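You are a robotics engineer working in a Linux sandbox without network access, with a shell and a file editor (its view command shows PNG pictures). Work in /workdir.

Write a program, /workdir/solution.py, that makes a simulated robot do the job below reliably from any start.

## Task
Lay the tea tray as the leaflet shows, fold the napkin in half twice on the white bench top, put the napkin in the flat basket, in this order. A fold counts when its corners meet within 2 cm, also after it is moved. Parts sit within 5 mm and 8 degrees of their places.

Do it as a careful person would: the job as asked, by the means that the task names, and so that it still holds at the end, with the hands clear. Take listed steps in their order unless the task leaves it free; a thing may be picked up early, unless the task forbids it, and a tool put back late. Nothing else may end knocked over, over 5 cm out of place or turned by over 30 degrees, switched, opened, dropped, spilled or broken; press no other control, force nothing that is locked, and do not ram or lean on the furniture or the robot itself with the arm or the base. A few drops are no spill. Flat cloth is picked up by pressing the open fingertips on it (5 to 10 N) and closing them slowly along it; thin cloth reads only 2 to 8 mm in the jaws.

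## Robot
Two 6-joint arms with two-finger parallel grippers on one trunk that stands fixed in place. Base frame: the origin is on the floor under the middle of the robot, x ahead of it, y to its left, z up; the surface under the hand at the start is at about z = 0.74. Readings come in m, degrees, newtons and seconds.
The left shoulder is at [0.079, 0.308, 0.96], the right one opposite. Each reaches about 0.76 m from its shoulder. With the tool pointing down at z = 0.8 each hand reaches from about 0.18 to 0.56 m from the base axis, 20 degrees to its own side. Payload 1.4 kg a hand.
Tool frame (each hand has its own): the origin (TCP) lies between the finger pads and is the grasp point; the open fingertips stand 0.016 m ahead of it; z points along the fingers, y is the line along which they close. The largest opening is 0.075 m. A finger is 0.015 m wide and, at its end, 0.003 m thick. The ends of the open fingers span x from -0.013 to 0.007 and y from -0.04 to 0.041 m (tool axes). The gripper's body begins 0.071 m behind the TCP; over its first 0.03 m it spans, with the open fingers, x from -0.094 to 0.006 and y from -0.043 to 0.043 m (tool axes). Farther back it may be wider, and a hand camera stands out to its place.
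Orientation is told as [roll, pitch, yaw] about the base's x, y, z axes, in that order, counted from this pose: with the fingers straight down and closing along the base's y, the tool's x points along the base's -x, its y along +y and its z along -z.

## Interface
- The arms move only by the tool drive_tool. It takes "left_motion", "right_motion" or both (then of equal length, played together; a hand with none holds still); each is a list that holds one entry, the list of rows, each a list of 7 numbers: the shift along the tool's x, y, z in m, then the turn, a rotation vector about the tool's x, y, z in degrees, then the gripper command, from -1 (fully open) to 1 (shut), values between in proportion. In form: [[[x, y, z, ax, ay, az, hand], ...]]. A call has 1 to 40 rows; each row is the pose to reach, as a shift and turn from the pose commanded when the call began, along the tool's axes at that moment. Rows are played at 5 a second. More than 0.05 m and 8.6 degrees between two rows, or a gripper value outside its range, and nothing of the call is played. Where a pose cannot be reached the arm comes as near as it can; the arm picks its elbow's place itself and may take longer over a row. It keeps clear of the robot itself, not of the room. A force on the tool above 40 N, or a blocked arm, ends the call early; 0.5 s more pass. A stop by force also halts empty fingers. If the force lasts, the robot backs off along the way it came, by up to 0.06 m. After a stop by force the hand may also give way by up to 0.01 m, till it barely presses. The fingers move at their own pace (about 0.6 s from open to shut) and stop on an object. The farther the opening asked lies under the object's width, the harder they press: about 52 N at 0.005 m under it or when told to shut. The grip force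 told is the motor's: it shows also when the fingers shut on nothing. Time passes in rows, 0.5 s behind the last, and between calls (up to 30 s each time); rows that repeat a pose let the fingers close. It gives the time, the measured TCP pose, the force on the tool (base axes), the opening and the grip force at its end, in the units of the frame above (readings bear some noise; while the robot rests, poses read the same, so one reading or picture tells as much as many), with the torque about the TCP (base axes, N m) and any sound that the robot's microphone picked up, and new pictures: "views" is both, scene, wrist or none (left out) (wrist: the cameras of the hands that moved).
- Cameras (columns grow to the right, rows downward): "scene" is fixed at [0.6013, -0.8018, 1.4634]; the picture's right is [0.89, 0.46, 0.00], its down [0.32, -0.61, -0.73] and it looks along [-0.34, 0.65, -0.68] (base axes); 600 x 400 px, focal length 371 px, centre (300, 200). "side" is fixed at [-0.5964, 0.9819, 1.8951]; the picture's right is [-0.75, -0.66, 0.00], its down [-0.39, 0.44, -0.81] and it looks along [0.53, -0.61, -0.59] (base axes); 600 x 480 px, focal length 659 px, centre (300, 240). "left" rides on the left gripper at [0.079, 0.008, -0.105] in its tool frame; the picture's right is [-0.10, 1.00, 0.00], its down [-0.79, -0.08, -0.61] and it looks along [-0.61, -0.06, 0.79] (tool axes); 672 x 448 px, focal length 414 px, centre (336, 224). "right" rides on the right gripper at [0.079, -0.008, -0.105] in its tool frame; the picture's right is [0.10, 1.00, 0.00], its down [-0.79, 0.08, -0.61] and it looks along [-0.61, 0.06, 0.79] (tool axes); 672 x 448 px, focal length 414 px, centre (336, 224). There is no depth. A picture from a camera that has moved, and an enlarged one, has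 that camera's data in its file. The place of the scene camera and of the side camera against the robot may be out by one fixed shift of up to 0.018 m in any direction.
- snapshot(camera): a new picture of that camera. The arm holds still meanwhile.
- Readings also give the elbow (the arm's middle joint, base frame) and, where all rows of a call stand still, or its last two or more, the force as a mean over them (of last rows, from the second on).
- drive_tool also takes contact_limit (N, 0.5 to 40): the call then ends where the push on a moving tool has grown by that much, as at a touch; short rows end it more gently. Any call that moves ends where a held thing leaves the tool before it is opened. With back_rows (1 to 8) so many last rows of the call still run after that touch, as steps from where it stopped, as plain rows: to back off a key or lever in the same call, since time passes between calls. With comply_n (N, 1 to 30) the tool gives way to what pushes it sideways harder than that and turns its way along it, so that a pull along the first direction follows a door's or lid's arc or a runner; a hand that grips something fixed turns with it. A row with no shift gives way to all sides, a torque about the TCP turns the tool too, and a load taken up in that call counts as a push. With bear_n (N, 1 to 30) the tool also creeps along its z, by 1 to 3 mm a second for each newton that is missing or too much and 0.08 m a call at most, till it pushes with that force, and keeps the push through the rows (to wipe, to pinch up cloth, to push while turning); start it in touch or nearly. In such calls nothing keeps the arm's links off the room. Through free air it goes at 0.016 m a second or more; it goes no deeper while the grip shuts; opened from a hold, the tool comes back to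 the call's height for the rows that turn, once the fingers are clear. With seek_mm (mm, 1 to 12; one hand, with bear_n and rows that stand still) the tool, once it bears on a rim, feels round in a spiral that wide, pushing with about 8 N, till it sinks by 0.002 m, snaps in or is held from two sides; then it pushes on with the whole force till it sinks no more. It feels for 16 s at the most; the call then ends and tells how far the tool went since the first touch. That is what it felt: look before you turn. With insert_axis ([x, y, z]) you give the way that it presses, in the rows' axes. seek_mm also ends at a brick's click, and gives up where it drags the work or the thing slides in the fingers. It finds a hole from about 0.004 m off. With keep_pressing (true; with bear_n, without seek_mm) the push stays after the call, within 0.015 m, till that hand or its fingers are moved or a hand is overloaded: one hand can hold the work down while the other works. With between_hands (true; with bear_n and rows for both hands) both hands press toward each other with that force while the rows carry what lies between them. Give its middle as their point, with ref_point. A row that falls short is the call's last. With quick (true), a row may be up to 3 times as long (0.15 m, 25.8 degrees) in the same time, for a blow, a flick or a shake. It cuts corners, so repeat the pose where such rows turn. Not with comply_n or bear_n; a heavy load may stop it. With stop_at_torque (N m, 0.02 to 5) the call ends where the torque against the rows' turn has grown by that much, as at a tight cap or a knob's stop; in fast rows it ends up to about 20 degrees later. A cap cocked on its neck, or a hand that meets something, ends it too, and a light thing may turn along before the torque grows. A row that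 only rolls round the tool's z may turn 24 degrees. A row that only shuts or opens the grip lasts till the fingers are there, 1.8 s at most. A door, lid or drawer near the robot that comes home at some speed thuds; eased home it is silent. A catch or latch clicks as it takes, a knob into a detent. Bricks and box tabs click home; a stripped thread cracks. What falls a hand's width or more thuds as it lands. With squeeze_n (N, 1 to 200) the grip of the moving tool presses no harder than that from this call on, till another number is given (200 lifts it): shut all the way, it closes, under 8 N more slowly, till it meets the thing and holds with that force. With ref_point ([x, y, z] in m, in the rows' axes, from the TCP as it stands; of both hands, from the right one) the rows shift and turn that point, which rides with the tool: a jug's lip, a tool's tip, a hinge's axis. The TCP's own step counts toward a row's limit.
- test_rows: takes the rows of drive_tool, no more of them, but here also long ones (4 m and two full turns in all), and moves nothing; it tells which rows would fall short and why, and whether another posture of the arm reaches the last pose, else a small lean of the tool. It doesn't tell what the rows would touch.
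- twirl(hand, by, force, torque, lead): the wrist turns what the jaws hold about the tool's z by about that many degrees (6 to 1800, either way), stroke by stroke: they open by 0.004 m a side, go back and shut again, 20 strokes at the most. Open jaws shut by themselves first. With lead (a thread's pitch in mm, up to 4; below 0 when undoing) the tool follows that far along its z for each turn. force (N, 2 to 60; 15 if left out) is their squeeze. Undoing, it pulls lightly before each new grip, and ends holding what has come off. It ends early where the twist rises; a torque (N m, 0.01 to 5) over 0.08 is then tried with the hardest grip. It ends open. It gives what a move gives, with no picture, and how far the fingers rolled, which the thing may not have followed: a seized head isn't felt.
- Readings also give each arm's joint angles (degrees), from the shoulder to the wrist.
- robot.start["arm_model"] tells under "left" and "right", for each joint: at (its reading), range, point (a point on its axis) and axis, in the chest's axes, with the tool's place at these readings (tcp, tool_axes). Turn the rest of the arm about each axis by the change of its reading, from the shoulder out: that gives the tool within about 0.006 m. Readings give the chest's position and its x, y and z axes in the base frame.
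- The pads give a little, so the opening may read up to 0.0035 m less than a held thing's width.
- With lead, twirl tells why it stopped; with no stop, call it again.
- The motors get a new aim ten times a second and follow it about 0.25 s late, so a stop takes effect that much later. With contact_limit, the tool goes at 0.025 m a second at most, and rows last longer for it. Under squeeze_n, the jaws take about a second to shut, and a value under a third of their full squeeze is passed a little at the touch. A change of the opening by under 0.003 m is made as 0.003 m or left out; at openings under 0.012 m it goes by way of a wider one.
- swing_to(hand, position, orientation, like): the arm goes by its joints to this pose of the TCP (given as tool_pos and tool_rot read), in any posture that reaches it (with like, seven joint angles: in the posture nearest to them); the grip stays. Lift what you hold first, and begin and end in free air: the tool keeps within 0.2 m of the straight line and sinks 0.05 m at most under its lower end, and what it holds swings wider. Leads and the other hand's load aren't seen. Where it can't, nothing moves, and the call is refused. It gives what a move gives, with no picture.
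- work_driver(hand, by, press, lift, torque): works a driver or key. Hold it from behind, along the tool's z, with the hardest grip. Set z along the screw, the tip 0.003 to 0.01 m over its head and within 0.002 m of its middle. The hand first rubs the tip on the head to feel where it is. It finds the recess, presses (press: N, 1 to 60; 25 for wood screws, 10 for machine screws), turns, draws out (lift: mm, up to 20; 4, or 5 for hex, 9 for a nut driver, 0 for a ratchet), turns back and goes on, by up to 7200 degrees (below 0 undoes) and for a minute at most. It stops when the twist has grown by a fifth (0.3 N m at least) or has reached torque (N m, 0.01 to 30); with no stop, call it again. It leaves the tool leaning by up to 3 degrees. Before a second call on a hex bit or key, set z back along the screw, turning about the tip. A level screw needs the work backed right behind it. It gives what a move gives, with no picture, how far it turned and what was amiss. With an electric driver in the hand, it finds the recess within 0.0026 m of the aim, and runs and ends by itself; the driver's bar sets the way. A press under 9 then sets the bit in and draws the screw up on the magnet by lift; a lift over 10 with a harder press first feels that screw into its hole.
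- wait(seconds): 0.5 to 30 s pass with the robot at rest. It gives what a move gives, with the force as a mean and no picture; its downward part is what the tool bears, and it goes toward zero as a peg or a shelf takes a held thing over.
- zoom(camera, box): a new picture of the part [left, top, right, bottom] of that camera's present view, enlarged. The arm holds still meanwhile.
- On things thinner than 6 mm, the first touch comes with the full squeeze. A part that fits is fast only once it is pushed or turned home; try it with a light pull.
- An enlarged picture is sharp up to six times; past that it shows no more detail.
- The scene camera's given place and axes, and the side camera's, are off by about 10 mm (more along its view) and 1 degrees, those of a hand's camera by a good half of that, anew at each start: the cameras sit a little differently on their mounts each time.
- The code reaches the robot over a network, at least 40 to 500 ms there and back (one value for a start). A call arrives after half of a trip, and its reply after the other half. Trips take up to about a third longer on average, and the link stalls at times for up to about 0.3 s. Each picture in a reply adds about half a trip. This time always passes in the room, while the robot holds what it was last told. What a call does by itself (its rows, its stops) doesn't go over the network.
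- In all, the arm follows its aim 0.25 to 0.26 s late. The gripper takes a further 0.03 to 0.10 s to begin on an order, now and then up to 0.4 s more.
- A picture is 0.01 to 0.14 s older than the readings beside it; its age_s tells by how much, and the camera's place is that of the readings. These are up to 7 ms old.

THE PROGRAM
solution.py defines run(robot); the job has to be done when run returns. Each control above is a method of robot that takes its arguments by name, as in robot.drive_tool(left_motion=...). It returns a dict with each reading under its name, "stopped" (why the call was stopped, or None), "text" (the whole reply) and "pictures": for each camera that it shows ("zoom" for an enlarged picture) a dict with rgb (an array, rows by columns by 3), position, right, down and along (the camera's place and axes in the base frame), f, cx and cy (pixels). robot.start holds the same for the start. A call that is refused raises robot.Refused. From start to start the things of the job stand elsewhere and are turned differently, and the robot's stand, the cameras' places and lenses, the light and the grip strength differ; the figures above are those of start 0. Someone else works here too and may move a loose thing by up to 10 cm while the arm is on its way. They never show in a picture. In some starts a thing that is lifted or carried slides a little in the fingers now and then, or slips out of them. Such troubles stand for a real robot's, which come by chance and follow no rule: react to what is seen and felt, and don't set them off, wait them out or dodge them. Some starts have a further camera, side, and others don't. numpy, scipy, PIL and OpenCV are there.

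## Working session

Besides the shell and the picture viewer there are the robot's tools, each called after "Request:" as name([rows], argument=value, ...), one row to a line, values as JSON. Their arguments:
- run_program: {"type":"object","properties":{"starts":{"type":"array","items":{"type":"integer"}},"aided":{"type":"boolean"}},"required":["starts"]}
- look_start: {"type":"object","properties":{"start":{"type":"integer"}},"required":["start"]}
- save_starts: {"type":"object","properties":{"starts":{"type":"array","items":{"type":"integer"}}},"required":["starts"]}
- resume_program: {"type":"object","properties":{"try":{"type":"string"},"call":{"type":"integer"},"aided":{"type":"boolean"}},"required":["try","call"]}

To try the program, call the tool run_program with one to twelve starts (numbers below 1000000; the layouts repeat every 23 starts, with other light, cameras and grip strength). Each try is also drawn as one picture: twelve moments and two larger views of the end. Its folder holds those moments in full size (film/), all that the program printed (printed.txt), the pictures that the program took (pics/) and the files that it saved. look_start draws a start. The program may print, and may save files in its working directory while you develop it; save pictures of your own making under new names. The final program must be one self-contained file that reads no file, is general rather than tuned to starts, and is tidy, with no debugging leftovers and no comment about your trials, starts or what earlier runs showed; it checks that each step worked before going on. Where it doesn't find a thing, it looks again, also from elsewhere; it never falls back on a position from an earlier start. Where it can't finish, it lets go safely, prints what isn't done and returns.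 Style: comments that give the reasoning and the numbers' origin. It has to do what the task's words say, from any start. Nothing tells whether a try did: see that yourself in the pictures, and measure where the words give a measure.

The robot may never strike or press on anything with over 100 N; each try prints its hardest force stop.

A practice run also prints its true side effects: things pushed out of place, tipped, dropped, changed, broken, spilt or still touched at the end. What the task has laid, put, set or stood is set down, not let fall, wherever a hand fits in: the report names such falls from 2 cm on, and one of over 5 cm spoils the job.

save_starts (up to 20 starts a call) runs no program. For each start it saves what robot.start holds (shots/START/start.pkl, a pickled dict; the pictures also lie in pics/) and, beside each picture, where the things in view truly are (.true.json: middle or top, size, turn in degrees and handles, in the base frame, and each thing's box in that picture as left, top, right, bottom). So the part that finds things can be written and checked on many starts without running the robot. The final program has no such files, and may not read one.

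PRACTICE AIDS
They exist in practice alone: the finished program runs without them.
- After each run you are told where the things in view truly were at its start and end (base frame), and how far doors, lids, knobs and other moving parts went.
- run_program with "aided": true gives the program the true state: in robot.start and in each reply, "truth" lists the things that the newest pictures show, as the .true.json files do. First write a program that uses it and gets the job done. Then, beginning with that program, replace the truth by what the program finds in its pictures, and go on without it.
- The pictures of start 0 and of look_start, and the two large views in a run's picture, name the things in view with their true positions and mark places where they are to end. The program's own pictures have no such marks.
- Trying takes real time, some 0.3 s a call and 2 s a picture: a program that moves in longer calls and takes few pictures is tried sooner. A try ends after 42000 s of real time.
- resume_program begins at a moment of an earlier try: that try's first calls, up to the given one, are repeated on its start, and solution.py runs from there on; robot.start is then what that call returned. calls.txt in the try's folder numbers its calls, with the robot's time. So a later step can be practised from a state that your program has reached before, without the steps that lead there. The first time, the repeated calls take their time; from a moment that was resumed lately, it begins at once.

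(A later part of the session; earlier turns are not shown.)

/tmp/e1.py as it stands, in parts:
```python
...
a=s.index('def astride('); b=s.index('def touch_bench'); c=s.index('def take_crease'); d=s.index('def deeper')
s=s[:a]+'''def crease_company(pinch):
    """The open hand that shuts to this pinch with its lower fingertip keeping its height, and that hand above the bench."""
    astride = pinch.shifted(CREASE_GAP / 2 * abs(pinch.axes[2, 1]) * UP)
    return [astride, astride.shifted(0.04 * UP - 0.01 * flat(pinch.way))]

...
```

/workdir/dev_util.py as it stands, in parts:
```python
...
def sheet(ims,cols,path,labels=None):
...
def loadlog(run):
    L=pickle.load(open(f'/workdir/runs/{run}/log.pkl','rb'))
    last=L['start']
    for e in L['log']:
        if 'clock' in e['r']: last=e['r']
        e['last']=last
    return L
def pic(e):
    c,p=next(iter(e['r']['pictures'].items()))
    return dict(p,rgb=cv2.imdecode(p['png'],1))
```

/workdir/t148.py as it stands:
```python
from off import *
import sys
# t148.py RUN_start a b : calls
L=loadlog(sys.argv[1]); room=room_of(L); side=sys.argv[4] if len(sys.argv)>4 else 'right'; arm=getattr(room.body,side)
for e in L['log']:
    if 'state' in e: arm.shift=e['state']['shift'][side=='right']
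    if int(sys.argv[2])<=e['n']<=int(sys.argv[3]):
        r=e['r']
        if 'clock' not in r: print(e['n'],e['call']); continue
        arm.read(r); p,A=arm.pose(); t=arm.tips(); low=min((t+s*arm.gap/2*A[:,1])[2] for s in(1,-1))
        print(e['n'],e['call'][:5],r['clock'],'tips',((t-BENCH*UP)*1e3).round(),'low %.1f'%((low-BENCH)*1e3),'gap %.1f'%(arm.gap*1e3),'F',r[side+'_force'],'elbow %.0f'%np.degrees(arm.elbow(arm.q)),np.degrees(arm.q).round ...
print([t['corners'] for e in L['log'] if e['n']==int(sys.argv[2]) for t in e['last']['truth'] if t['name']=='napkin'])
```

View /workdir/v/a.png

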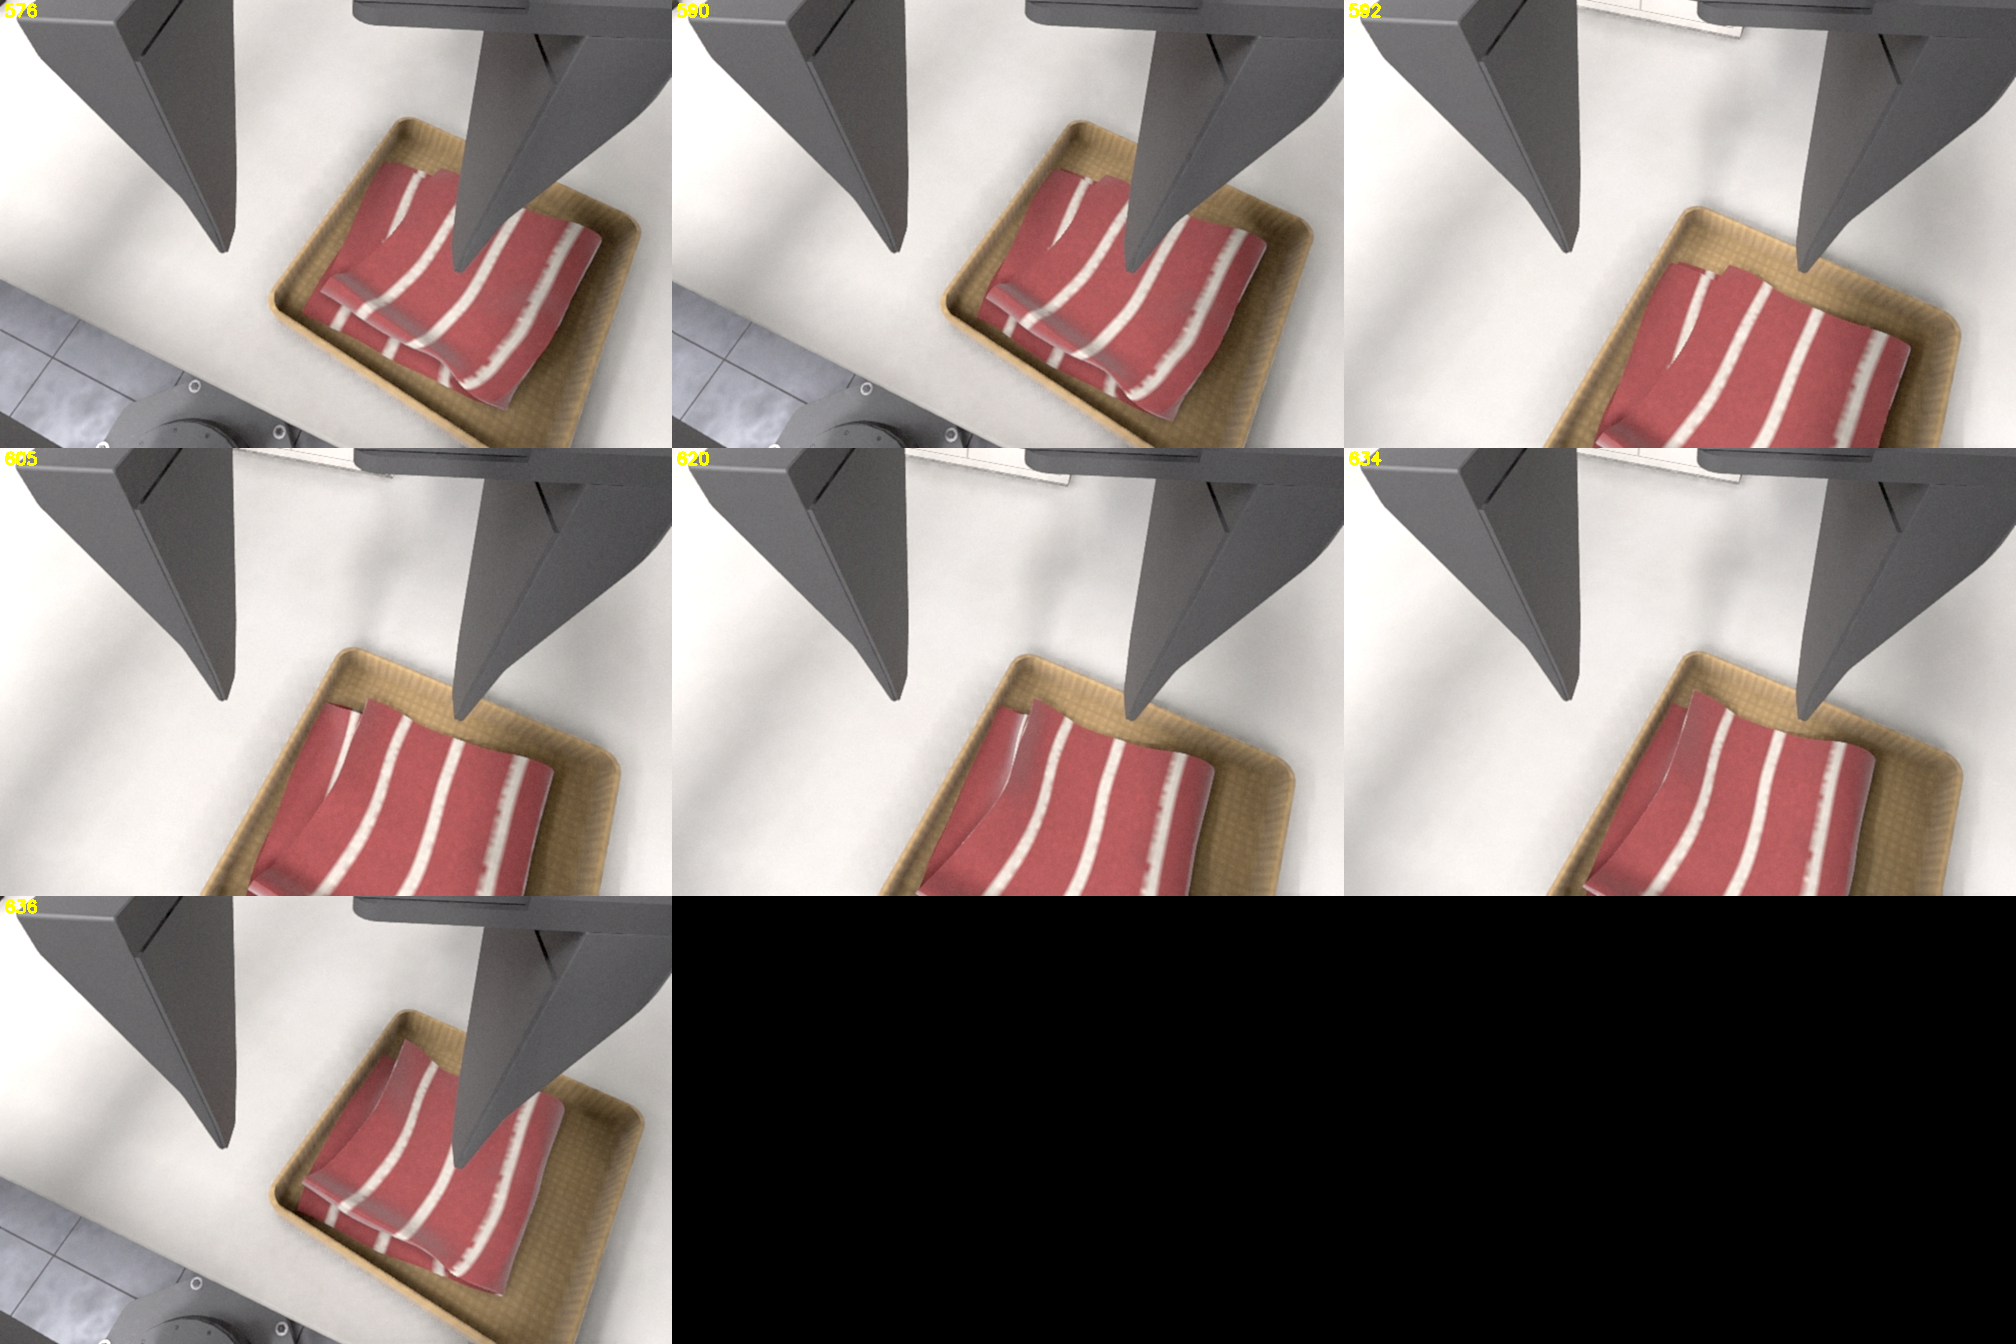

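```bash
cd /workdir && cat src/82_pinch.py; python3 t148.py 053_start324 533 562 right
```

```text
# ---------------------------------------------------------------- hands at the cloth

class Pinch(namedtuple('Pinch', 'arm tips way lean tilt spin')):
    """A hand at the cloth, known by the middle of its fingertips.

    From straight down the fingers lean toward the compass direction `way` and tilt to the left of it.
    With a spin of 90 degrees about themselves, either way round, they close along `way`.
    """

    @property
    def axes(self):
        return about_z(self.way) @ turn([0, -self.lean, 0]) @ turn([self.tilt, 0, 0]) @ FINGERS_DOWN @ about_z(self.spin)

    def shifted(self, by):
        return self._replace(tips=self.tips + by)

    def backed(self, by):
        return self.shifted(-by * self.axes[:, 2])

    def opened(self, gap):
        """Where the hand is once it has opened this far with its lower finger staying put."""
        across_jaws = self.axes[:, 1]
        return self.shifted(gap / 2 * np.sign(across_jaws[2]) * across_jaws)

    def toward(self, other, share):
        return Pinch(self.arm, *(a + share * (b - a) for a, b in zip(self[1:], other[1:])))

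    def posture(self, seed=None):
        return self.arm.solve(self.tips - FINGERTIP * self.axes[:, 2], self.axes, seed)

    def reached(self, seed):
        """The posture, with the fingers leaning outward by as much as a bent elbow demands."""
        level = flat(self.arm.bearing(self.tips)[0] - np.pi / 2)
        for lean in rad(np.arange(0, 25, 2)):
            axes = turn(lean * level) @ self.axes
            q = self.arm.solve(self.tips - FINGERTIP * axes[:, 2], axes, seed)
            if q is not None and self.arm.elbow(q) > TIGHT_ELBOW:
                return q
        q = self.posture(seed)
        if q is None:
            raise Trouble(f'the {self.arm.side} arm does not reach that far')
        return q


# A pinch that the cloth calls for; the changes of its way, lean, tilt and spin (degrees) that the cloth
# puts up with; the opening; and a function that gives the other pinches that go with it.
Station = namedtuple('Station', 'pinch leeway gap company', defaults=(((), (), (), ()), 0.0, lambda pinch: []))
Plan = namedtuple('Plan', 'cost stages')
NO_PLAN = Plan(np.inf, None)
TIGHT_ELBOW = rad(31)
# With this opening the lower fingertip comes down a good centimetre clear of a crease, and the upper one 20 mm above it.
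CREASE_GAP = 0.058


def strain(value, easy, limit):
    """A cost that grows from 0, where a value is easy, to 3 at its limit, and has no end beyond that."""
    share = (value - easy) / (limit - easy)
    return np.inf if share > 1 else 3 * max(0.0, share) ** 2


class Planner:
    """Picks, within the stations' leeway, pinches that the arms reach with ease and that keep them clear."""

    def __init__(self, room):
        self.room = room
        # Near the tea set, each arm is some 5 mm unsure of where the other has put things.
        self.gauges = {arm: room.gauge(arm, alone=True, touching=True, margin=0.006) for arm in room.body.arms}

    def fit(self, station, change):
        """The station's pinch with a change, what it costs the arm, and the balls that fill the arm."""
        pinch = Pinch(*station.pinch[:2], *(np.array(station.pinch[2:]) + rad(change)))
        cost, balls = 0.0, []
        for one in [pinch] + station.company(pinch):
            q = one.posture()
            elbow = 0.0 if q is None else one.arm.elbow(q)
            if elbow < TIGHT_ELBOW:
                return pinch, np.inf, None
            play = np.minimum(q - one.arm.low, one.arm.high - q).min()
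            cost = max(cost, strain(elbow, EASY_ELBOW + 0.1, TIGHT_ELBOW) + strain(play, rad(12), rad(1))
                       + strain(self.gauges[one.arm](q, station.gap), 0.02, 0.002))
            balls.append(arm_balls(one.arm, q, station.gap))
        return pinch, cost, [np.concatenate(column) for column in zip(*balls)]

    def choose(self, stage, changes_before, limit):
        """The cheapest pinches for one stage: (cost, pinches, their changes). Ten degrees of change cost 1."""
        offers = [[((abs(change).sum() + abs(change - before).sum() / 2) / 10, change, cache(partial(self.fit, station, change)))
                   for change in np.array(list(product(*((0, *more) for more in station.leeway))))]
                  for station, before in zip(stage, changes_before)]
        best = limit, None, None
        for offer in sorted(product(*offers), key=lambda offer: sum(cost for cost, _, _ in offer)):
            costs, changes, fits = zip(*offer)
            if sum(costs) >= best[0]:
                break
            pinches, strains, balls = zip(*(fit() for fit in fits))
            cost = sum(costs) + sum(strains)
            if cost < best[0] and len(balls) == 2:
                (one, radii), (other, other_radii) = balls
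                cost += strain((cdist(one, other) - radii[:, None] - other_radii).min(), 0.018, 0.004)
            if cost < best[0]:
                best = cost, list(pinches), changes
        return best

    def arrange(self, stages, limit=np.inf):
        """A plan, cheaper than `limit`, for stages that each hold a station for one hand or for both."""
        total, chosen, changes = 0.0, [], {}
        for stage in stages:
            arms = [station.pinch.arm for station in stage]
            cost, pinches, new = self.choose(stage, [changes.get(arm, 0) for arm in arms], limit - total)
            if not pinches:
                return NO_PLAN
            total, chosen = total + cost, chosen + [pinches]
            changes.update(zip(arms, new))
        return Plan(total, chosen)


def move(room, stages, step=0.012, rows=None, **options):
    """Move the hands together through stages, each a pinch for every hand, by `step` a row or in so many rows a stage."""
    tracks = {pinch.arm: [pinch.arm.goal] for pinch in stages[0]}
    for before, after in zip([[arm.pinch for arm in tracks]] + stages, stages):
        count = rows or 1 + int(max(max(np.linalg.norm(b.tips - a.tips) / step, np.linalg.norm(turn_of(b.axes @ a.axes.T)) / rad(6))
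                                    for a, b in zip(before, after)))
        for (a, b), row in product(zip(before, after), range(count)):
            tracks[a.arm].append(a.toward(b, (row + 1) / count).reached(tracks[a.arm][-1]))
    if not room.body.play({arm: track[1:] for arm, track in tracks.items()}, cloth=True, **options):
        raise Trouble('a hand was stopped at the napkin')
    for pinch in stages[-1]:
        pinch.arm.pinch = pinch


def raised(pinches, by):
    return [pinch.shifted(by * UP) for pinch in pinches]


def hover(room, pinch, gap):
    """Take the open hand to a pinch by a clear way."""
    goal = pinch.posture()
    if goal is None or not room.go(pinch.arm, goal, gap):
        raise Trouble(f'no clear way for the {pinch.arm.side} hand to the napkin')
    pinch.arm.pinch = pinch


def feel_bench(arm, height):
    """The middle of the fingertips is known to be this far above the bench: take the arm's error in height out."""
    arm.shift = arm.shift - (arm.tips()[2] - BENCH - height) * UP


def change_jaws(room, pinches, gap, pushes=None):
    """Go to these pinches while the opening changes in step, by 8 mm a row."""
    count = 2 + int(abs(gap - pinches[0].arm.jaws) / 0.008)
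    gaps = {pinch.arm: np.linspace(pinch.arm.jaws, gap, count + 1)[1:] for pinch in pinches}
    move(room, [pinches], rows=count, gaps=gaps, pushes=pushes)


def shut(room, pinches, pushes=None):
    """Shut the jaws slowly, which a low squeeze does, and then hard; gives whether the low one got them shut."""
    for _ in range(4):
        move(room, [pinches], rows=1, gaps={pinch.arm: 0.0 for pinch in pinches}, pushes=pushes, squeeze_n=30)
        trace('slow', *[round(pinch.arm.gap * 1e3, 1) for pinch in pinches])
        easily = all(pinch.arm.gap < 0.006 for pinch in pinches)
        if easily:
            break
    move(room, [pinches], rows=3, pushes=pushes, squeeze_n=200)
    return easily


def check_cloth(pinches, least=0.0007):
    """The jaws read 1.1 mm on one ply and 1.6 to 2.2 mm on two."""
    for pinch in pinches:
        if pinch.arm.gap < least:
            raise Trouble(f'the {pinch.arm.side} hand has not got hold of the napkin')


def let_go(room, pinches, gap=0.016):
    """Open just enough, and draw the fingers out along themselves."""
    wide = [pinch.opened(gap) for pinch in pinches]
    change_jaws(room, wide, gap)
    move(room, [[pinch.backed(0.05) for pinch in wide]], 0.008)


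def feel_cloth(pinches):
    """The fingertips rest on the cloth, a millimetre above these pinches."""
    for pinch in pinches:
        feel_bench(pinch.arm, pinch.tips[2] - BENCH + 0.001)


def press(room, pinches, force):
    """Press the fingertips on the cloth till the force reads right; gives the pushes for that."""
    pushes = {pinch.arm: 0.0 for pinch in pinches}
    for _ in range(4):
        more = {arm: np.clip(push + force - arm.force[2], 0, 20) for arm, push in pushes.items()}
        feel_cloth(pinches)
        for pinch in pinches:
            pinch.arm.goal, pinch.arm.pinch = pinch.posture(pinch.arm.goal), pinch
        move(room, [pinches], rows=5, pushes={arm: np.interp(range(1, 6), [0, 3], [pushes[arm], more[arm]]) for arm in more})
        pushes = more
        if all(abs(arm.force[2] - force) < 1.5 for arm in pushes):
            break
    feel_cloth(pinches)
    return pushes


def unpress(room, pinches, pushes):
    move(room, [pinches], rows=3, pushes={arm: np.linspace(push, 0, 4)[1:] for arm, push in pushes.items()})


def lean_on(room, pinches, gap, force):
    """Bring the open hands straight down on the cloth and press; gives the pushes."""
    for pinch in raised(pinches, 0.05):
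        hover(room, pinch, gap)
    check_unmoved(room, pinches[-1].arm)
    move(room, [raised(pinches, 0.025)])
    room.body.settle([pinch.arm for pinch in pinches], 0.001, 3)
    move(room, [raised(pinches, -0.004)], 0.004)
    return press(room, pinches, force)


def pinch_shut(room, pinches, gap, pushes, least=0.0007):
    """Shut the jaws, which press on the cloth, and take the pressure off."""
    shut(room, pinches, pushes)
    try:
        check_cloth(pinches, least)
    except Trouble:
        # Opening under pressure smooths a ridge out again.
        move(room, [pinches], rows=6, gaps={arm: np.linspace(0.01, gap, 6) for arm in pushes}, pushes=pushes)
        raise
    finally:
        unpress(room, pinches, pushes)
    feel_cloth(pinches)


def crease_company(pinch):
    """The open hand that shuts to this pinch with its lower fingertip keeping its height, and that hand above the bench."""
    astride = pinch.shifted(CREASE_GAP / 2 * abs(pinch.axes[2, 1]) * UP)
    return [astride, astride.shifted(0.04 * UP - 0.01 * flat(pinch.way))]


def touch_bench(room, pinch, height):
    """Learn the bench's level with the lower fingertip, which lies this far below the middle of the two."""
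    move(room, [raised([pinch], 0.008)])
    room.body.settle([pinch.arm], 0.001, 3)
    move(room, [raised([pinch], -0.007)] * 2, 0.004)
    feel_bench(pinch.arm, height)


def take_crease(room, pinch, inward, push):
    """Grip a crease 9 mm inside its edge. The lower finger slides under it, kept on the bench by a light push.

    The upper one comes down on the cloth only at the last, since it would drag the top layer along.
    """
    hover(room, crease_company(pinch)[1], CREASE_GAP)
    edge = check_unmoved(room, pinch.arm).hem(pinch.tips, -inward)
    trace('edge', round((edge - pinch.tips) @ inward * 1e3))
    pinch = pinch.shifted(np.clip((edge - pinch.tips) @ inward + 0.009, -0.01, 0.006) * inward)
    astride = crease_company(pinch)[0]
    touch_bench(room, astride, astride.tips[2] - pinch.tips[2])
    move(room, [[astride]], rows=3)
    room.body.settle([pinch.arm], 0.001, 3)
    change_jaws(room, [pinch], 0.012, {pinch.arm: push})
    easily = shut(room, [pinch], {pinch.arm: push})
    unpress(room, [pinch], {pinch.arm: push})
    if not easily:
        change_jaws(room, [astride], CREASE_GAP)
        raise Trouble('the crease has bunched up in the jaws')
    check_cloth([pinch])


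def deeper(pinch, attempt):
    """Each new attempt at a crease bites 3 mm deeper."""
    return pinch.shifted(0.003 * attempt * flat(pinch.way))


def set_cloth_down(room):
    """After trouble: lower the shut hands together till one is 35 mm over the bench, clear of any rim, and open them."""
    arms = [arm for arm in room.body.arms if arm.jaws == 0 and not arm.load]
    for arm in arms:
        room.body.renew_aim(arm)
    drop = min((arm.tips()[2] - BENCH - 0.035 for arm in arms), default=0.0)
    tracks = {arm: straight(arm, arm.goal, arm.pose(arm.goal)[0] - drop * UP, arm.pose(arm.goal)[1]) for arm in arms}
    if drop > 0 and all(tracks.values()):
        room.body.play(tracks, cloth=True, contact_limit=20)
    if arms:
        room.body.play({arm: [arm.goal] * 3 for arm in arms}, {arm: 0.03 for arm in arms})
533 drive 948.0 tips [398. -65.  63.] low 41.4 gap 75.0 F [-8.7, -2.3, 1.2] elbow 76 [20 49 78 56 54 -7]  []
534 snapshot
535 drive 949.9 tips [397. -65.  30.] low 8.5 gap 75.0 F [0.1, -0.4, 1.6] elbow 77 [20 53 80 51 54 -7]  []
536 drive 950.8 tips [399. -65.  29.] low 7.9 gap 75.0 F [-8.6, -1.4, 1.8] elbow 76 [20 54 79 52 54 -6]  []
537 drive 951.6 tips [401. -64.  31.] low 9.4 gap 75.0 F [-9.0, -1.3, 1.5] elbow 76 [20 54 78 52 54 -7]  []
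538 drive 952.5 tips [401. -65.  29.] low 7.9 gap 75.0 F [4.4, 0.6, -1.0] elbow 76 [20 54 79 51 54 -7]  []
539 drive 954.2 tips [402. -64.  20.] low -1.5 gap 74.8 F [-1.8, -1.3, 6.0] elbow 77 [20 54 80 49 54 -7]  []
540 drive 956.7 tips [391. -46.  21.] low 0.0 gap 75.0 F [6.3, -0.2, 0.6] elbow 78 [23 54 81 47 54 -3]  []
541 drive 957.5 tips [385. -38.  22.] low 0.7 gap 75.0 F [-1.2, -0.7, -0.6] elbow 78 [24 54 81 47 53 -3]  []
542 drive 958.4 tips [387. -40.  22.] low 0.4 gap 75.0 F [2.5, 1.7, -1.8] elbow 78 [24 54 81 47 54 -3]  []
543 drive 960.9 tips [387. -40.  22.] low 0.5 gap 75.0 F [4.3, 1.6, -2.0] elbow 78 [24 54 81 47 54 -3]  []
544 drive 962.6 tips [387. -40.  22.] low 0.4 gap 75.0 F [3.9, 1.6, -2.1] elbow 78 [24 54 81 47 54 -3]  []
545 drive 964.2 tips [387. -40.  22.] low 0.5 gap 75.0 F [4.6, 1.9, -1.6] elbow 78 [24 54 81 47 54 -3]  []
546 drive 967.3 tips [396. -51.  11.] low 6.6 gap 14.0 F [-2.1, 0.8, 2.6] elbow 77 [22 56 80 47 53 -5]  []
547 drive 968.7 tips [394. -52.  10.] low 6.3 gap 12.2 F [-6.4, 1.0, 2.9] elbow 77 [21 56 80 48 51 -6]  []
548 drive 969.6 tips [394. -52.  10.] low 6.4 gap 12.2 F [-5.5, 1.2, 2.6] elbow 77 [21 56 80 48 51 -6]  []
549 drive 970.5 tips [394. -52.  10.] low 6.4 gap 12.2 F [-5.0, 1.7, 3.2] elbow 77 [21 56 80 48 51 -6]  []
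550 drive 971.4 tips [394. -52.  10.] low 6.4 gap 12.2 F [-6.8, 1.4, 2.7] elbow 77 [21 56 80 48 51 -6]  []
551 drive 972.6 tips [394. -51.  11.] low 10.1 gap 1.8 F [-4.9, 1.4, 2.0] elbow 77 [21 56 80 48 51 -6]  []
552 drive 975.5 tips [382. -38.  23.] low 0.6 gap 75.0 F [1.0, 0.3, -1.3] elbow 79 [24 53 82 47 52 -2]  []
553 drive 978.0 tips [396. -52.   7.] low 3.4 gap 12.0 F [-5.7, -0.9, 1.1] elbow 77 [22 56 80 46 53 -5]  []
554 drive 979.0 tips [397. -49.  11.] low 10.0 gap 2.0 F [3.2, 1.6, 2.1] elbow 76 [21 56 80 47 52 -5]  []
555 drive 980.3 tips [397. -49.  11.] low 10.2 gap 1.8 F [-1.0, 1.6, 2.8] elbow 76 [21 56 79 47 52 -6]  []
556 drive 983.1 tips [381. -35.  24.] low 1.7 gap 75.0 F [-0.6, -0.1, -0.6] elbow 79 [24 53 82 47 52 -2]  []
557 drive 986.2 tips [395. -49.   7.] low 3.7 gap 12.0 F [-3.4, -0.9, 1.0] elbow 78 [22 56 81 46 53 -5]  []
558 drive 987.6 tips [395. -47.  11.] low 10.0 gap 2.0 F [-2.2, 1.2, 2.9] elbow 77 [22 56 80 47 52 -5]  []
559 drive 988.9 tips [394. -48.  11.] low 10.4 gap 1.8 F [-5.1, 0.5, 2.8] elbow 77 [22 56 80 47 52 -5]  []
560 drive 990.1 tips [395. -48.  11.] low 10.3 gap 1.8 F [-2.7, -1.2, 2.5] elbow 77 [22 56 80 47 52 -5]  []
561 drive 992.0 tips [395. -48.  11.] low 10.4 gap 1.8 F [-4.6, 0.2, 3.2] elbow 77 [22 56 80 47 52 -5]  []
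562 drive 997.1 tips [395. -48.  11.] low 10.4 gap 1.8 F [-3.7, 1.1, 3.2] elbow 77 [22 56 80 47 52 -5]  []Traceback (most recent call last):
  File "/workdir/t148.py", line 12, in <module>
    print([t['corners'] for e in L['log'] if e['n']==int(sys.argv[2]) for t in e['last']['truth'] if t['name']=='napkin'])
                                                                               ~~~~~~~~~^^^^^^^^^
KeyError: 'truth'
```

```bash
cd /workdir && for s in 322 323 324 325 326 327 328 329 330 331 332 333; do echo "$s: $(sed -n '/===== away/,$p' runs/053_start$s/trace.txt | grep -E 'slow|gripped|corners|tuck|entry' | sed -E 's/^[0-9]+ //; s/corners [0-9.]+ [0-9.]+//; s/7[45]\.[0-9] //' | tr '\n' ';')"; done
```

```text
322: slow 2.9;gripped 2.7;entry 2.5; -1-1 r [18,2];tuck 16 4 -10; -1-1 r [6,-4]; -1+1 r [18,0];tuck 10 8 0; -1+1 r [13,-2]; -1-1 r [9,-4];
323: slow 2.4;gripped 2.4;entry 2.2; -1-1 r [15,0];tuck 10 8 0; -1-1 r [6,-4]; -1+1 r [8,-2];
324: slow 12.2;slow 12.2;slow 12.2;slow 12.2;slow 2.0;slow 2.0;gripped 1.8;entry 1.8; -1-1 r [7,16];tuck 60 4 10; -1-1 r [3,8]; -1+1 r [39,-12];tuck 0 18 0; -1+1 r [28,-10];tuck 0 18 10; -1+1 r [18,-8];tuck 0 18 10; -1+1 r [-1,6]; -1-1 r [-7,0];
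325: slow 2.6;gripped 2.6;entry 2.2; -1-1 r [24,-4];tuck 1 17 0; -1-1 r [14,-6];tuck 0 18 0; -1-1 r [13,-2]; -1+1 r [9,6];
326: slow 2.5;slow 2.5;gripped 2.5;entry 2.2; -1-1 r [22,-2];tuck 5 13 -20; -1-1 r [15,-2];tuck 2 16 -20; -1-1 r [13,-4]; -1+1 r [7,0];
327: slow 11.8;slow 11.8;slow 11.8;slow 11.8;gripped 3.8;entry 3.2; -1-1 r [25,0];tuck 10 8 0; -1-1 r [15,0];tuck 10 8 0; -1-1 r [13,0]; -1+1 r [8,0];
328: slow 1.7;slow 0.0;slow 0.0;slow 2.2;slow 2.5;gripped 2.4;entry 2.4; -1-1 r [7,4]; -1+1 r [13,-2];tuck 1 17 0; -1+1 r [17,-6];tuck 0 18 0; -1+1 r [16,-8];tuck 0 18 0; -1+1 r [13,-10];tuck 0 18 0; -1+1 r [6,-10]; -1-1 r [3,6];
329: slow 2.7;slow 3.2;gripped 2.5;entry 2.5; -1-1 r [12,2]; -1+1 r [20,6];tuck 27 4 0; -1+1 r [16,-2];tuck 3 15 0; -1+1 r [10,-2]; -1-1 r [12,8];tuck 44 4 0; -1-1 r [9,-2]; -1+1 r [9,0];
330: slow 3.2;gripped 2.6;entry 2.2; -1-1 r [11,12];tuck 57 4 0; -1-1 r [7,4]; -1+1 r [0,4];
331: slow 1.8;slow 1.6;slow 1.6;gripped 1.6;entry 1.6; -1-1 r [16,-6];tuck 0 18 0; -1-1 r [7,-6]; -1+1 r [3,0];
332: slow 2.1;slow 1.6;slow 1.6;gripped 1.6;entry 1.6; -1-1 r [12,-2]; -1+1 r [31,6];tuck 21 16 0; -1+1 r [17,-8];no tuck; -1-1 r [13,0];no tuck;
333: slow 2.2;slow 2.2;slow 2.6;gripped 2.2;entry 2.2; -1-1 r [12,0]; -1+1 r [9,-2];
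```

```bash
cd /workdir && python3 - <<'EOF'
from off import *
ims=[];lab=[]
for run,calls in (('053_start330',(591,603,605)),('053_start332',(232,235,244,399,401,403))):
    L=loadlog(run)
    for e in L['log']:
        if e['n'] in calls and e['r'].get('pictures'):
            im=pic(e)['rgb'][::-1,::-1]; ims.append((255*(np.clip(im/np.percentile(im,97),0,1))**.7).astype(np.uint8)); lab.append(e['n'])
sheet(ims,3,'v/a.png',lab)
EOF
sed -n '/===== fold/,/===== away/p' runs/053_start330/trace.txt | cut -c1-160; grep -n -B2 -A12 "^TIN\|^RINGS\|^TRAY" src/45_parts.py src/40_shapes.py | head -90
```

```text
446 ===== fold clock 709 real 2629
453 CLOTH [0.307,0.313] [0.381,0.003,0.74] -1 1.0
453 flat 74.6 74.9 126
453 SHEET [0.32,-0.036,0.74] 24 32.8
465 slow 2.2 1.9
467 pinched 2.2 1.9
472 laid 2.2 1.9
481 CLOTH [0.154,0.303] [0.461,-0.145,0.74] 23 1.0
483 corners 74.6 74.9 +1+1 r [-3,0]
485 corners 74.6 74.9 -1+1 r [4,2]
487 LANDMARK Basket [-1.7,-0.6,3.6] -0.0
487 SHEET [0.32,0.021,0.74] 32 8.4
487 strip 74.6 74.9
489 edge -8
499 slow 1.6
503 fin 74.6 1.6
510 corner 63.7 1.6 [-4,155,42]
515 slow 1.9
517 hang 1.9 1.6
519 over 1.9 1.6
520 drawn 1.9 1.6
521 apex 1.9 1.6
523 lower 1.9 1.6 [5,151,0]
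524 down 1.9 1.6
527 low 1.9 20.5
535 CLOTH [0.175,0.151] [0.418,0.007,0.74] 22 1.0
538 corners 74.9 74.9 -1-1 l [11,12]
538 tuck 57 4 -10
553 corners 74.9 74.9 -1-1 l [4,2]
555 corners 74.9 74.9 -1+1 l [8,8]
555 ===== away clock 944 real 4175
src/45_parts.py-27-    [Lathe(millimetres([(19.5, 0), (19.5, 5.3), (28.7, 5.5), (29, 8.7), (18, 12.3), (5.7, 14.6), (7.8, 24), (6, 26.4)]))]),
src/45_parts.py-28-    CLAY, Grip(0.024, 0.009, 0.015, 20))
src/45_parts.py:29:TIN = Kind('tin', Shape(
src/45_parts.py-30-    [Lathe(millimetres([(21.8, 0), (21.8, 53), (22.5, 53), (22.5, 67.2), (20.7, 69)]))], [(0.0226, 0.0532, True)]),
src/45_parts.py-31-    [((0.28, 0.6), (0.16, 0.32)), ((-0.35, -0.05), (-0.6, -0.16))], Grip(0.056, 0.004, 0.045, 20))
src/45_parts.py-32-LABEL_HEADING, LABEL_HALF = rad(-90), rad(53)  # on the tin's wall, from 18 to 41 mm up
src/45_parts.py-33-CUP = Kind('cup', Shape(
src/45_parts.py-34-    [Lathe(millimetres([(19.5, 0), (21.5, 7.9), (26.6, 18.6), (28.4, 54.5), (26.5, 56.5)]))], [(0.026, 0.0563, False)]),
src/45_parts.py-35-    [((-0.3, -0.055), (0.02, 0.22))], Grip(0.047, 0.0, 0.055, 20))
src/45_parts.py-36-
src/45_parts.py-37-
src/45_parts.py-38-def tint_of(view, kind):
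src/45_parts.py-39-    """Per pixel, 1 for this kind of part's colour and 0 for any other."""
src/45_parts.py-40-    return within_tints(view.source, *kind.tints)
src/45_parts.py-41-
```

View /workdir/v/a.png

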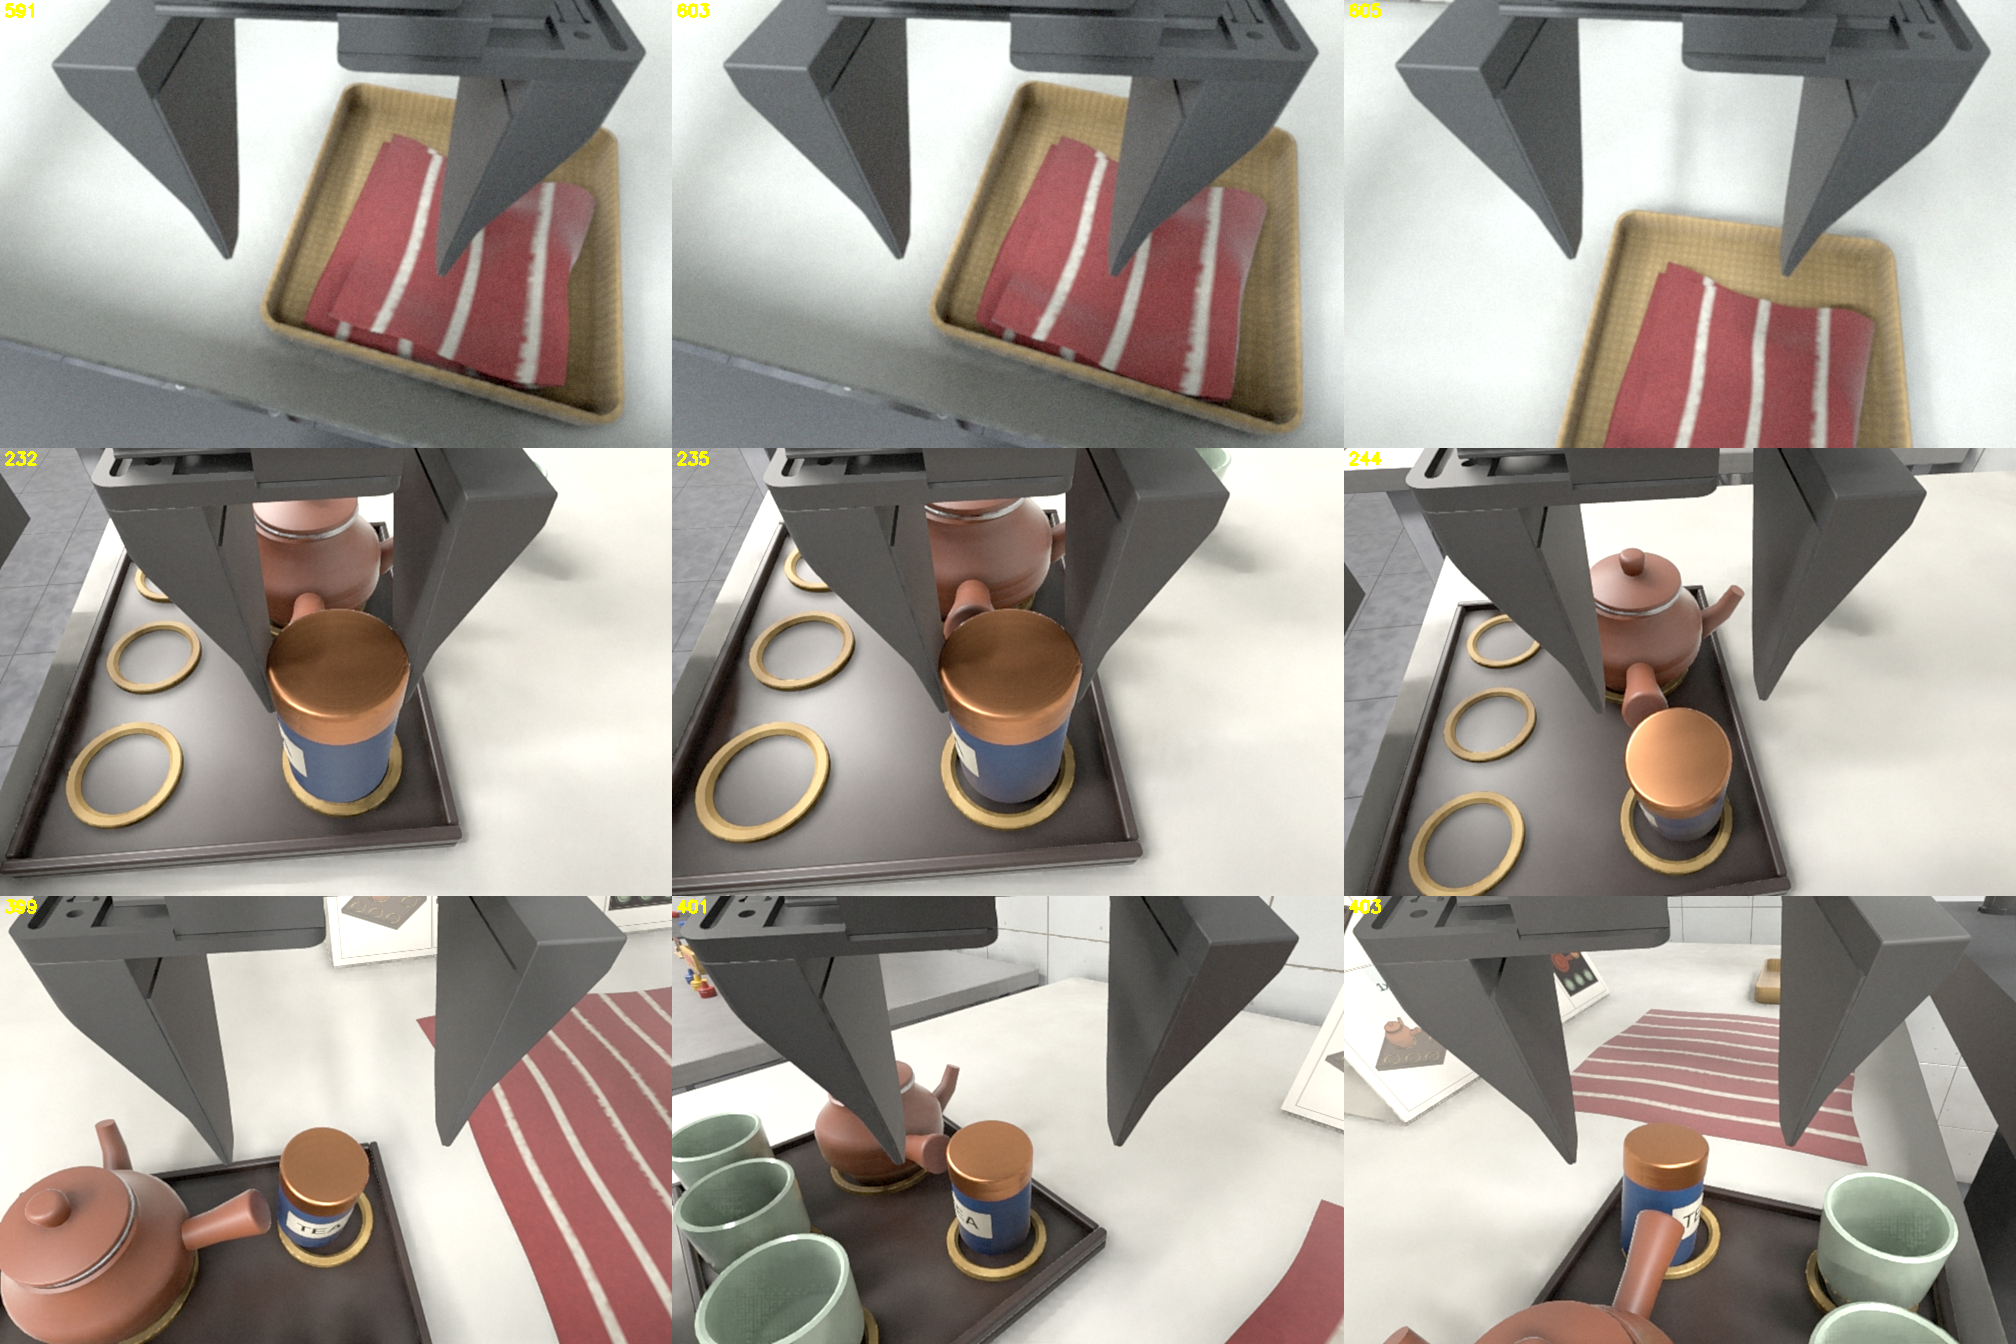

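```bash
cd /workdir && cat src/*.py > lib.py; cat t162.py; cat off.py | head -70; grep -n "def fitted" -A42 src/45_parts.py
```

```text
from off import *
import sys
K={k.name:k for k in(TEAPOT,TIN,CUP,LID,STRAINER)}; NAME={'teapot':'clay teapot','tin':'tea tin','cup':'small cup'}
def sighting(room,view,ring,zl):
    for shown in (view.without(room.parts, 1), view):
        with suppress(Trouble):
            seen = room.tray.sight(shown, np.array([0.005, 0.005, zl, 0.005, 0.005, 0.008])).seen
            return view.place + view.axes @ seen.axes.T @ (room.tray.local(room.tray.ring(ring)) - seen.place)
R=[]
for d in sorted(glob.glob(f'runs/{sys.argv[1]}_start*')):
    L=loadlog(d[5:]); room=room_of(L); final=False
    for l in open(d+'/trace.txt'):
        w=l.split()
        if len(w)>1 and w[1]=='FINAL': final=True
        if len(w)<5 or w[1]!='CHECK' or w[2] not in NAME: continue
        e=L['log'][int(w[0])-1]
        if 'state' not in e: continue
        v=view_of(room,e); room.parts=[Part(K[n],p,a) for n,p,a in e['state']['parts']]
        cand=[p for p in room.parts if p.kind.name==w[2] and not off_tray(room,p.place)]
        look=v.on_level(np.array([[336,150.]]),TRAY_FLOOR+.03)[0]
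        part=min(cand,key=lambda p:apart(p.place,look)) if final else min(cand,key=lambda p:apart(p.place,v.arm.pose(v.q)[0]))
        ring=int(np.argmin([apart(room.tray.ring(i),part.place) for i in range(5)]))
        T=e['r'].get('truth',[]); tr=[t for t in T if t['name']=='tea tray']; ts=[t for t in T if t['name']==NAME[w[2]]]
        if not tr or not ts: continue
        tr=tr[0]; A=about_z(rad(tr['yaw']))
        def loc(t):
            c=np.array(t['centre'])
            if w[2]=='teapot': c=c-about_z(rad(t['yaw']))@[.022,.0145,0]
            return ((c-tr['centre'])@A)[:2]-RINGS[ring,:2]
        t=min(ts,key=lambda t:np.linalg.norm(loc(t))); true=loc(t)*1e3
        if np.linalg.norm(true)>20: continue
        out=[]
        for zl,clip in((.0015,1),(.0015,.002),(.0003,1)):
            g=sighting(room,v,ring,zl)
            if g is None: out.append([np.nan]*3); continue
            dz=g[2]-TRAY_FLOOR; g=v.place+(g-v.place)*(TRAY_FLOOR+np.clip(dz,-clip,clip)-v.place[2])/(g[2]-v.place[2])
            s=Part(part.kind,g,part.axes).fitted(v,np.array([.005,.005,.001,1e-3,1e-3,.1 if w[2]=='teapot' else 1e-3]),room.others(part),reach=.005)
            out.append([np.linalg.norm(((s.place-g)@room.tray.axes)[:2]*1e3-true),s.score,dz*1e3])
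            if clip==.002:
                s2=Part(part.kind,g,part.axes).fitted(v,np.array([.005,.005,.001,.1,.1,.1 if w[2]=='teapot' else 1e-3]),room.others(part),reach=.005)
                ln=np.degrees(np.arccos(min(1,s2.axes[2,2]))),s2.score
        R.append((w[2],final,*np.ravel(out),*ln))
        if final and w[2]=='teapot' or t['tilt']>2 or ln[0]>4 or np.nanmax(np.array(out)[:,0])>3.5: print(d[-3:],w[0],w[2],'F'*final,'true',true.round(),'tilt',t['tilt'],*[np.round(o,2) for o in out],'lean %.1f %.2f'%ln,flush=True)
for k in NAME:
    for f in(0,1):
        A=np.array([r[2:] for r in R if r[0]==k and r[1]==f]); print(k,f,len(A),'rms',np.sqrt(np.nanmean(A[:,[0,3,6]]**2,0)).round(1),'max',np.nanmax(A[:,[0,3,6]],0).round(1),'lean',np.percentile(A[:,9],[50,90,100]).round(1))
# offline: rooms and views from logs
import lib, numpy as np, cv2, glob
from lib import *
from dev_util import loadlog, pic, sheet
lib.trace=lambda *a:None
ORDER=[2,1,0,3]
def room_of(L):
    B=Body(type('R',(),{'start':L['start']})); room=Room(B)
    for a in B.arms: a.offset,a.shift,a.mount,a.mount_axes=L['cal'][a.side]
    room.tray,room.basket=Tray(*L['marks'][0]),Basket(*L['marks'][1]); room.unknown=0
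    return room
def view_of(room,e):
    c=next(iter(e['r']['pictures'])); a=getattr(room.body,c); a.read(e['last'])
    st=e.get('state')
    if st:
        for arm,s,w in zip(room.body.arms,st['shift'],st['white']): arm.shift,arm.white=s,w
        room.tray,room.basket=Tray(*st['marks'][0]),Basket(*st['marks'][1])
    return View(pic(e),a)
def corners(e):
    for r in (e['r'],e['last']):
        for t in r.get('truth',[]):
            if t['name']=='napkin': return np.array(t['own_corners'])[ORDER]
def rect(view,frame,z,half=110,step=.4):
    u,v=np.meshgrid(np.arange(-half,half,step),np.arange(half,-half,-step))
    P=frame.at(u[...,None],v[...,None],z); return sample(view.colour.astype(np.float32),view.pixels(P))
def show(im): return np.ascontiguousarray((255*np.clip(im,0,1)**.6).astype(np.uint8))
117:    def fitted(self, view, leeway, others=(), reach=0.010, frame=np.eye(3)):
118-        """The pose near this one that fits the picture best; its score (0 to 1) tells how well.
119-
120-        `leeway` gives how far off its three shifts and three turns in `frame` may be; `others` may hide it.
121-        """
122-        free = self.unhidden(view, others)
123-        change, part = np.zeros(6), self
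124-        for share in (1, 0.6, 0.35, 0.2, 0.15):
125-            points, found, normals, seen, sharp, scale = part.trace(view, share * reach, free)
126-            if (seen & sharp).sum() < 15:
127-                return Part(self.kind, self.place, self.axes)
128-            blur = 0.5 + 0.2 * share * reach * scale
129-
130-            def misses(x):
131-                return ((view.pixels(self.changed(x, frame).at(points)) - found) * normals).sum(axis=1)[seen & sharp]
132-            change = least_squares(lambda x: np.r_[misses(x) / blur, 1.5 * x / leeway], change, x_scale=leeway,
133-                                   loss=partial(lenient, count=(seen & sharp).sum()), ftol=1e-3).x
134-            part = self.changed(change, frame)
135-        inside = (part.mask(view) > 0) & (free > 0)
136-        fill = tint_of(view, self.kind)[inside].mean() if inside.any() else 0.0
137-        near = 0.7 + (0.001 if self.kind.name == 'strainer' else 0.0005) * scale
138-        hits = (abs(misses(change)) < near).sum() / max(seen.sum(), 0.5 * len(seen))
139-        part.score = float(hits * min(1.0, fill / 0.55))
140-        return part
141-
142-
143-def lenient(squares, count):
144-    """Cauchy's loss for the first `count` misfits, so that stray edges do not count; plain squares for the rest."""
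145-    edge = np.arange(len(squares)) < count
146-    slope = np.where(edge, 1 / (1 + squares), 1.0)
147-    return np.array([np.where(edge, np.log1p(squares), squares), slope, -(edge * slope) ** 2])
148-
149-
150-def standing(kind, shift=0.01, height=0.002):
151-    """The leeway of an upright part on a known level."""
152-    return np.array([shift, shift, height, 1e-3, 1e-3, 0.2 if kind is TEAPOT else 1e-3])
153-
154-
155-def handle_heading(view, place):
156-    """The teapot's yaw at which its handle and spout cover the most clay colour."""
157-    tint, body = tint_of(view, TEAPOT), np.zeros(view.rgb.shape[:2], np.uint8)
158-    Shape(TEAPOT.shape.solids[:1]).paint(body, lambda points: view.pixels(place + points))
159-    worth = (tint - 0.4) * view.clear * (cv2.dilate(body, np.ones((5, 5))) == 0)
```

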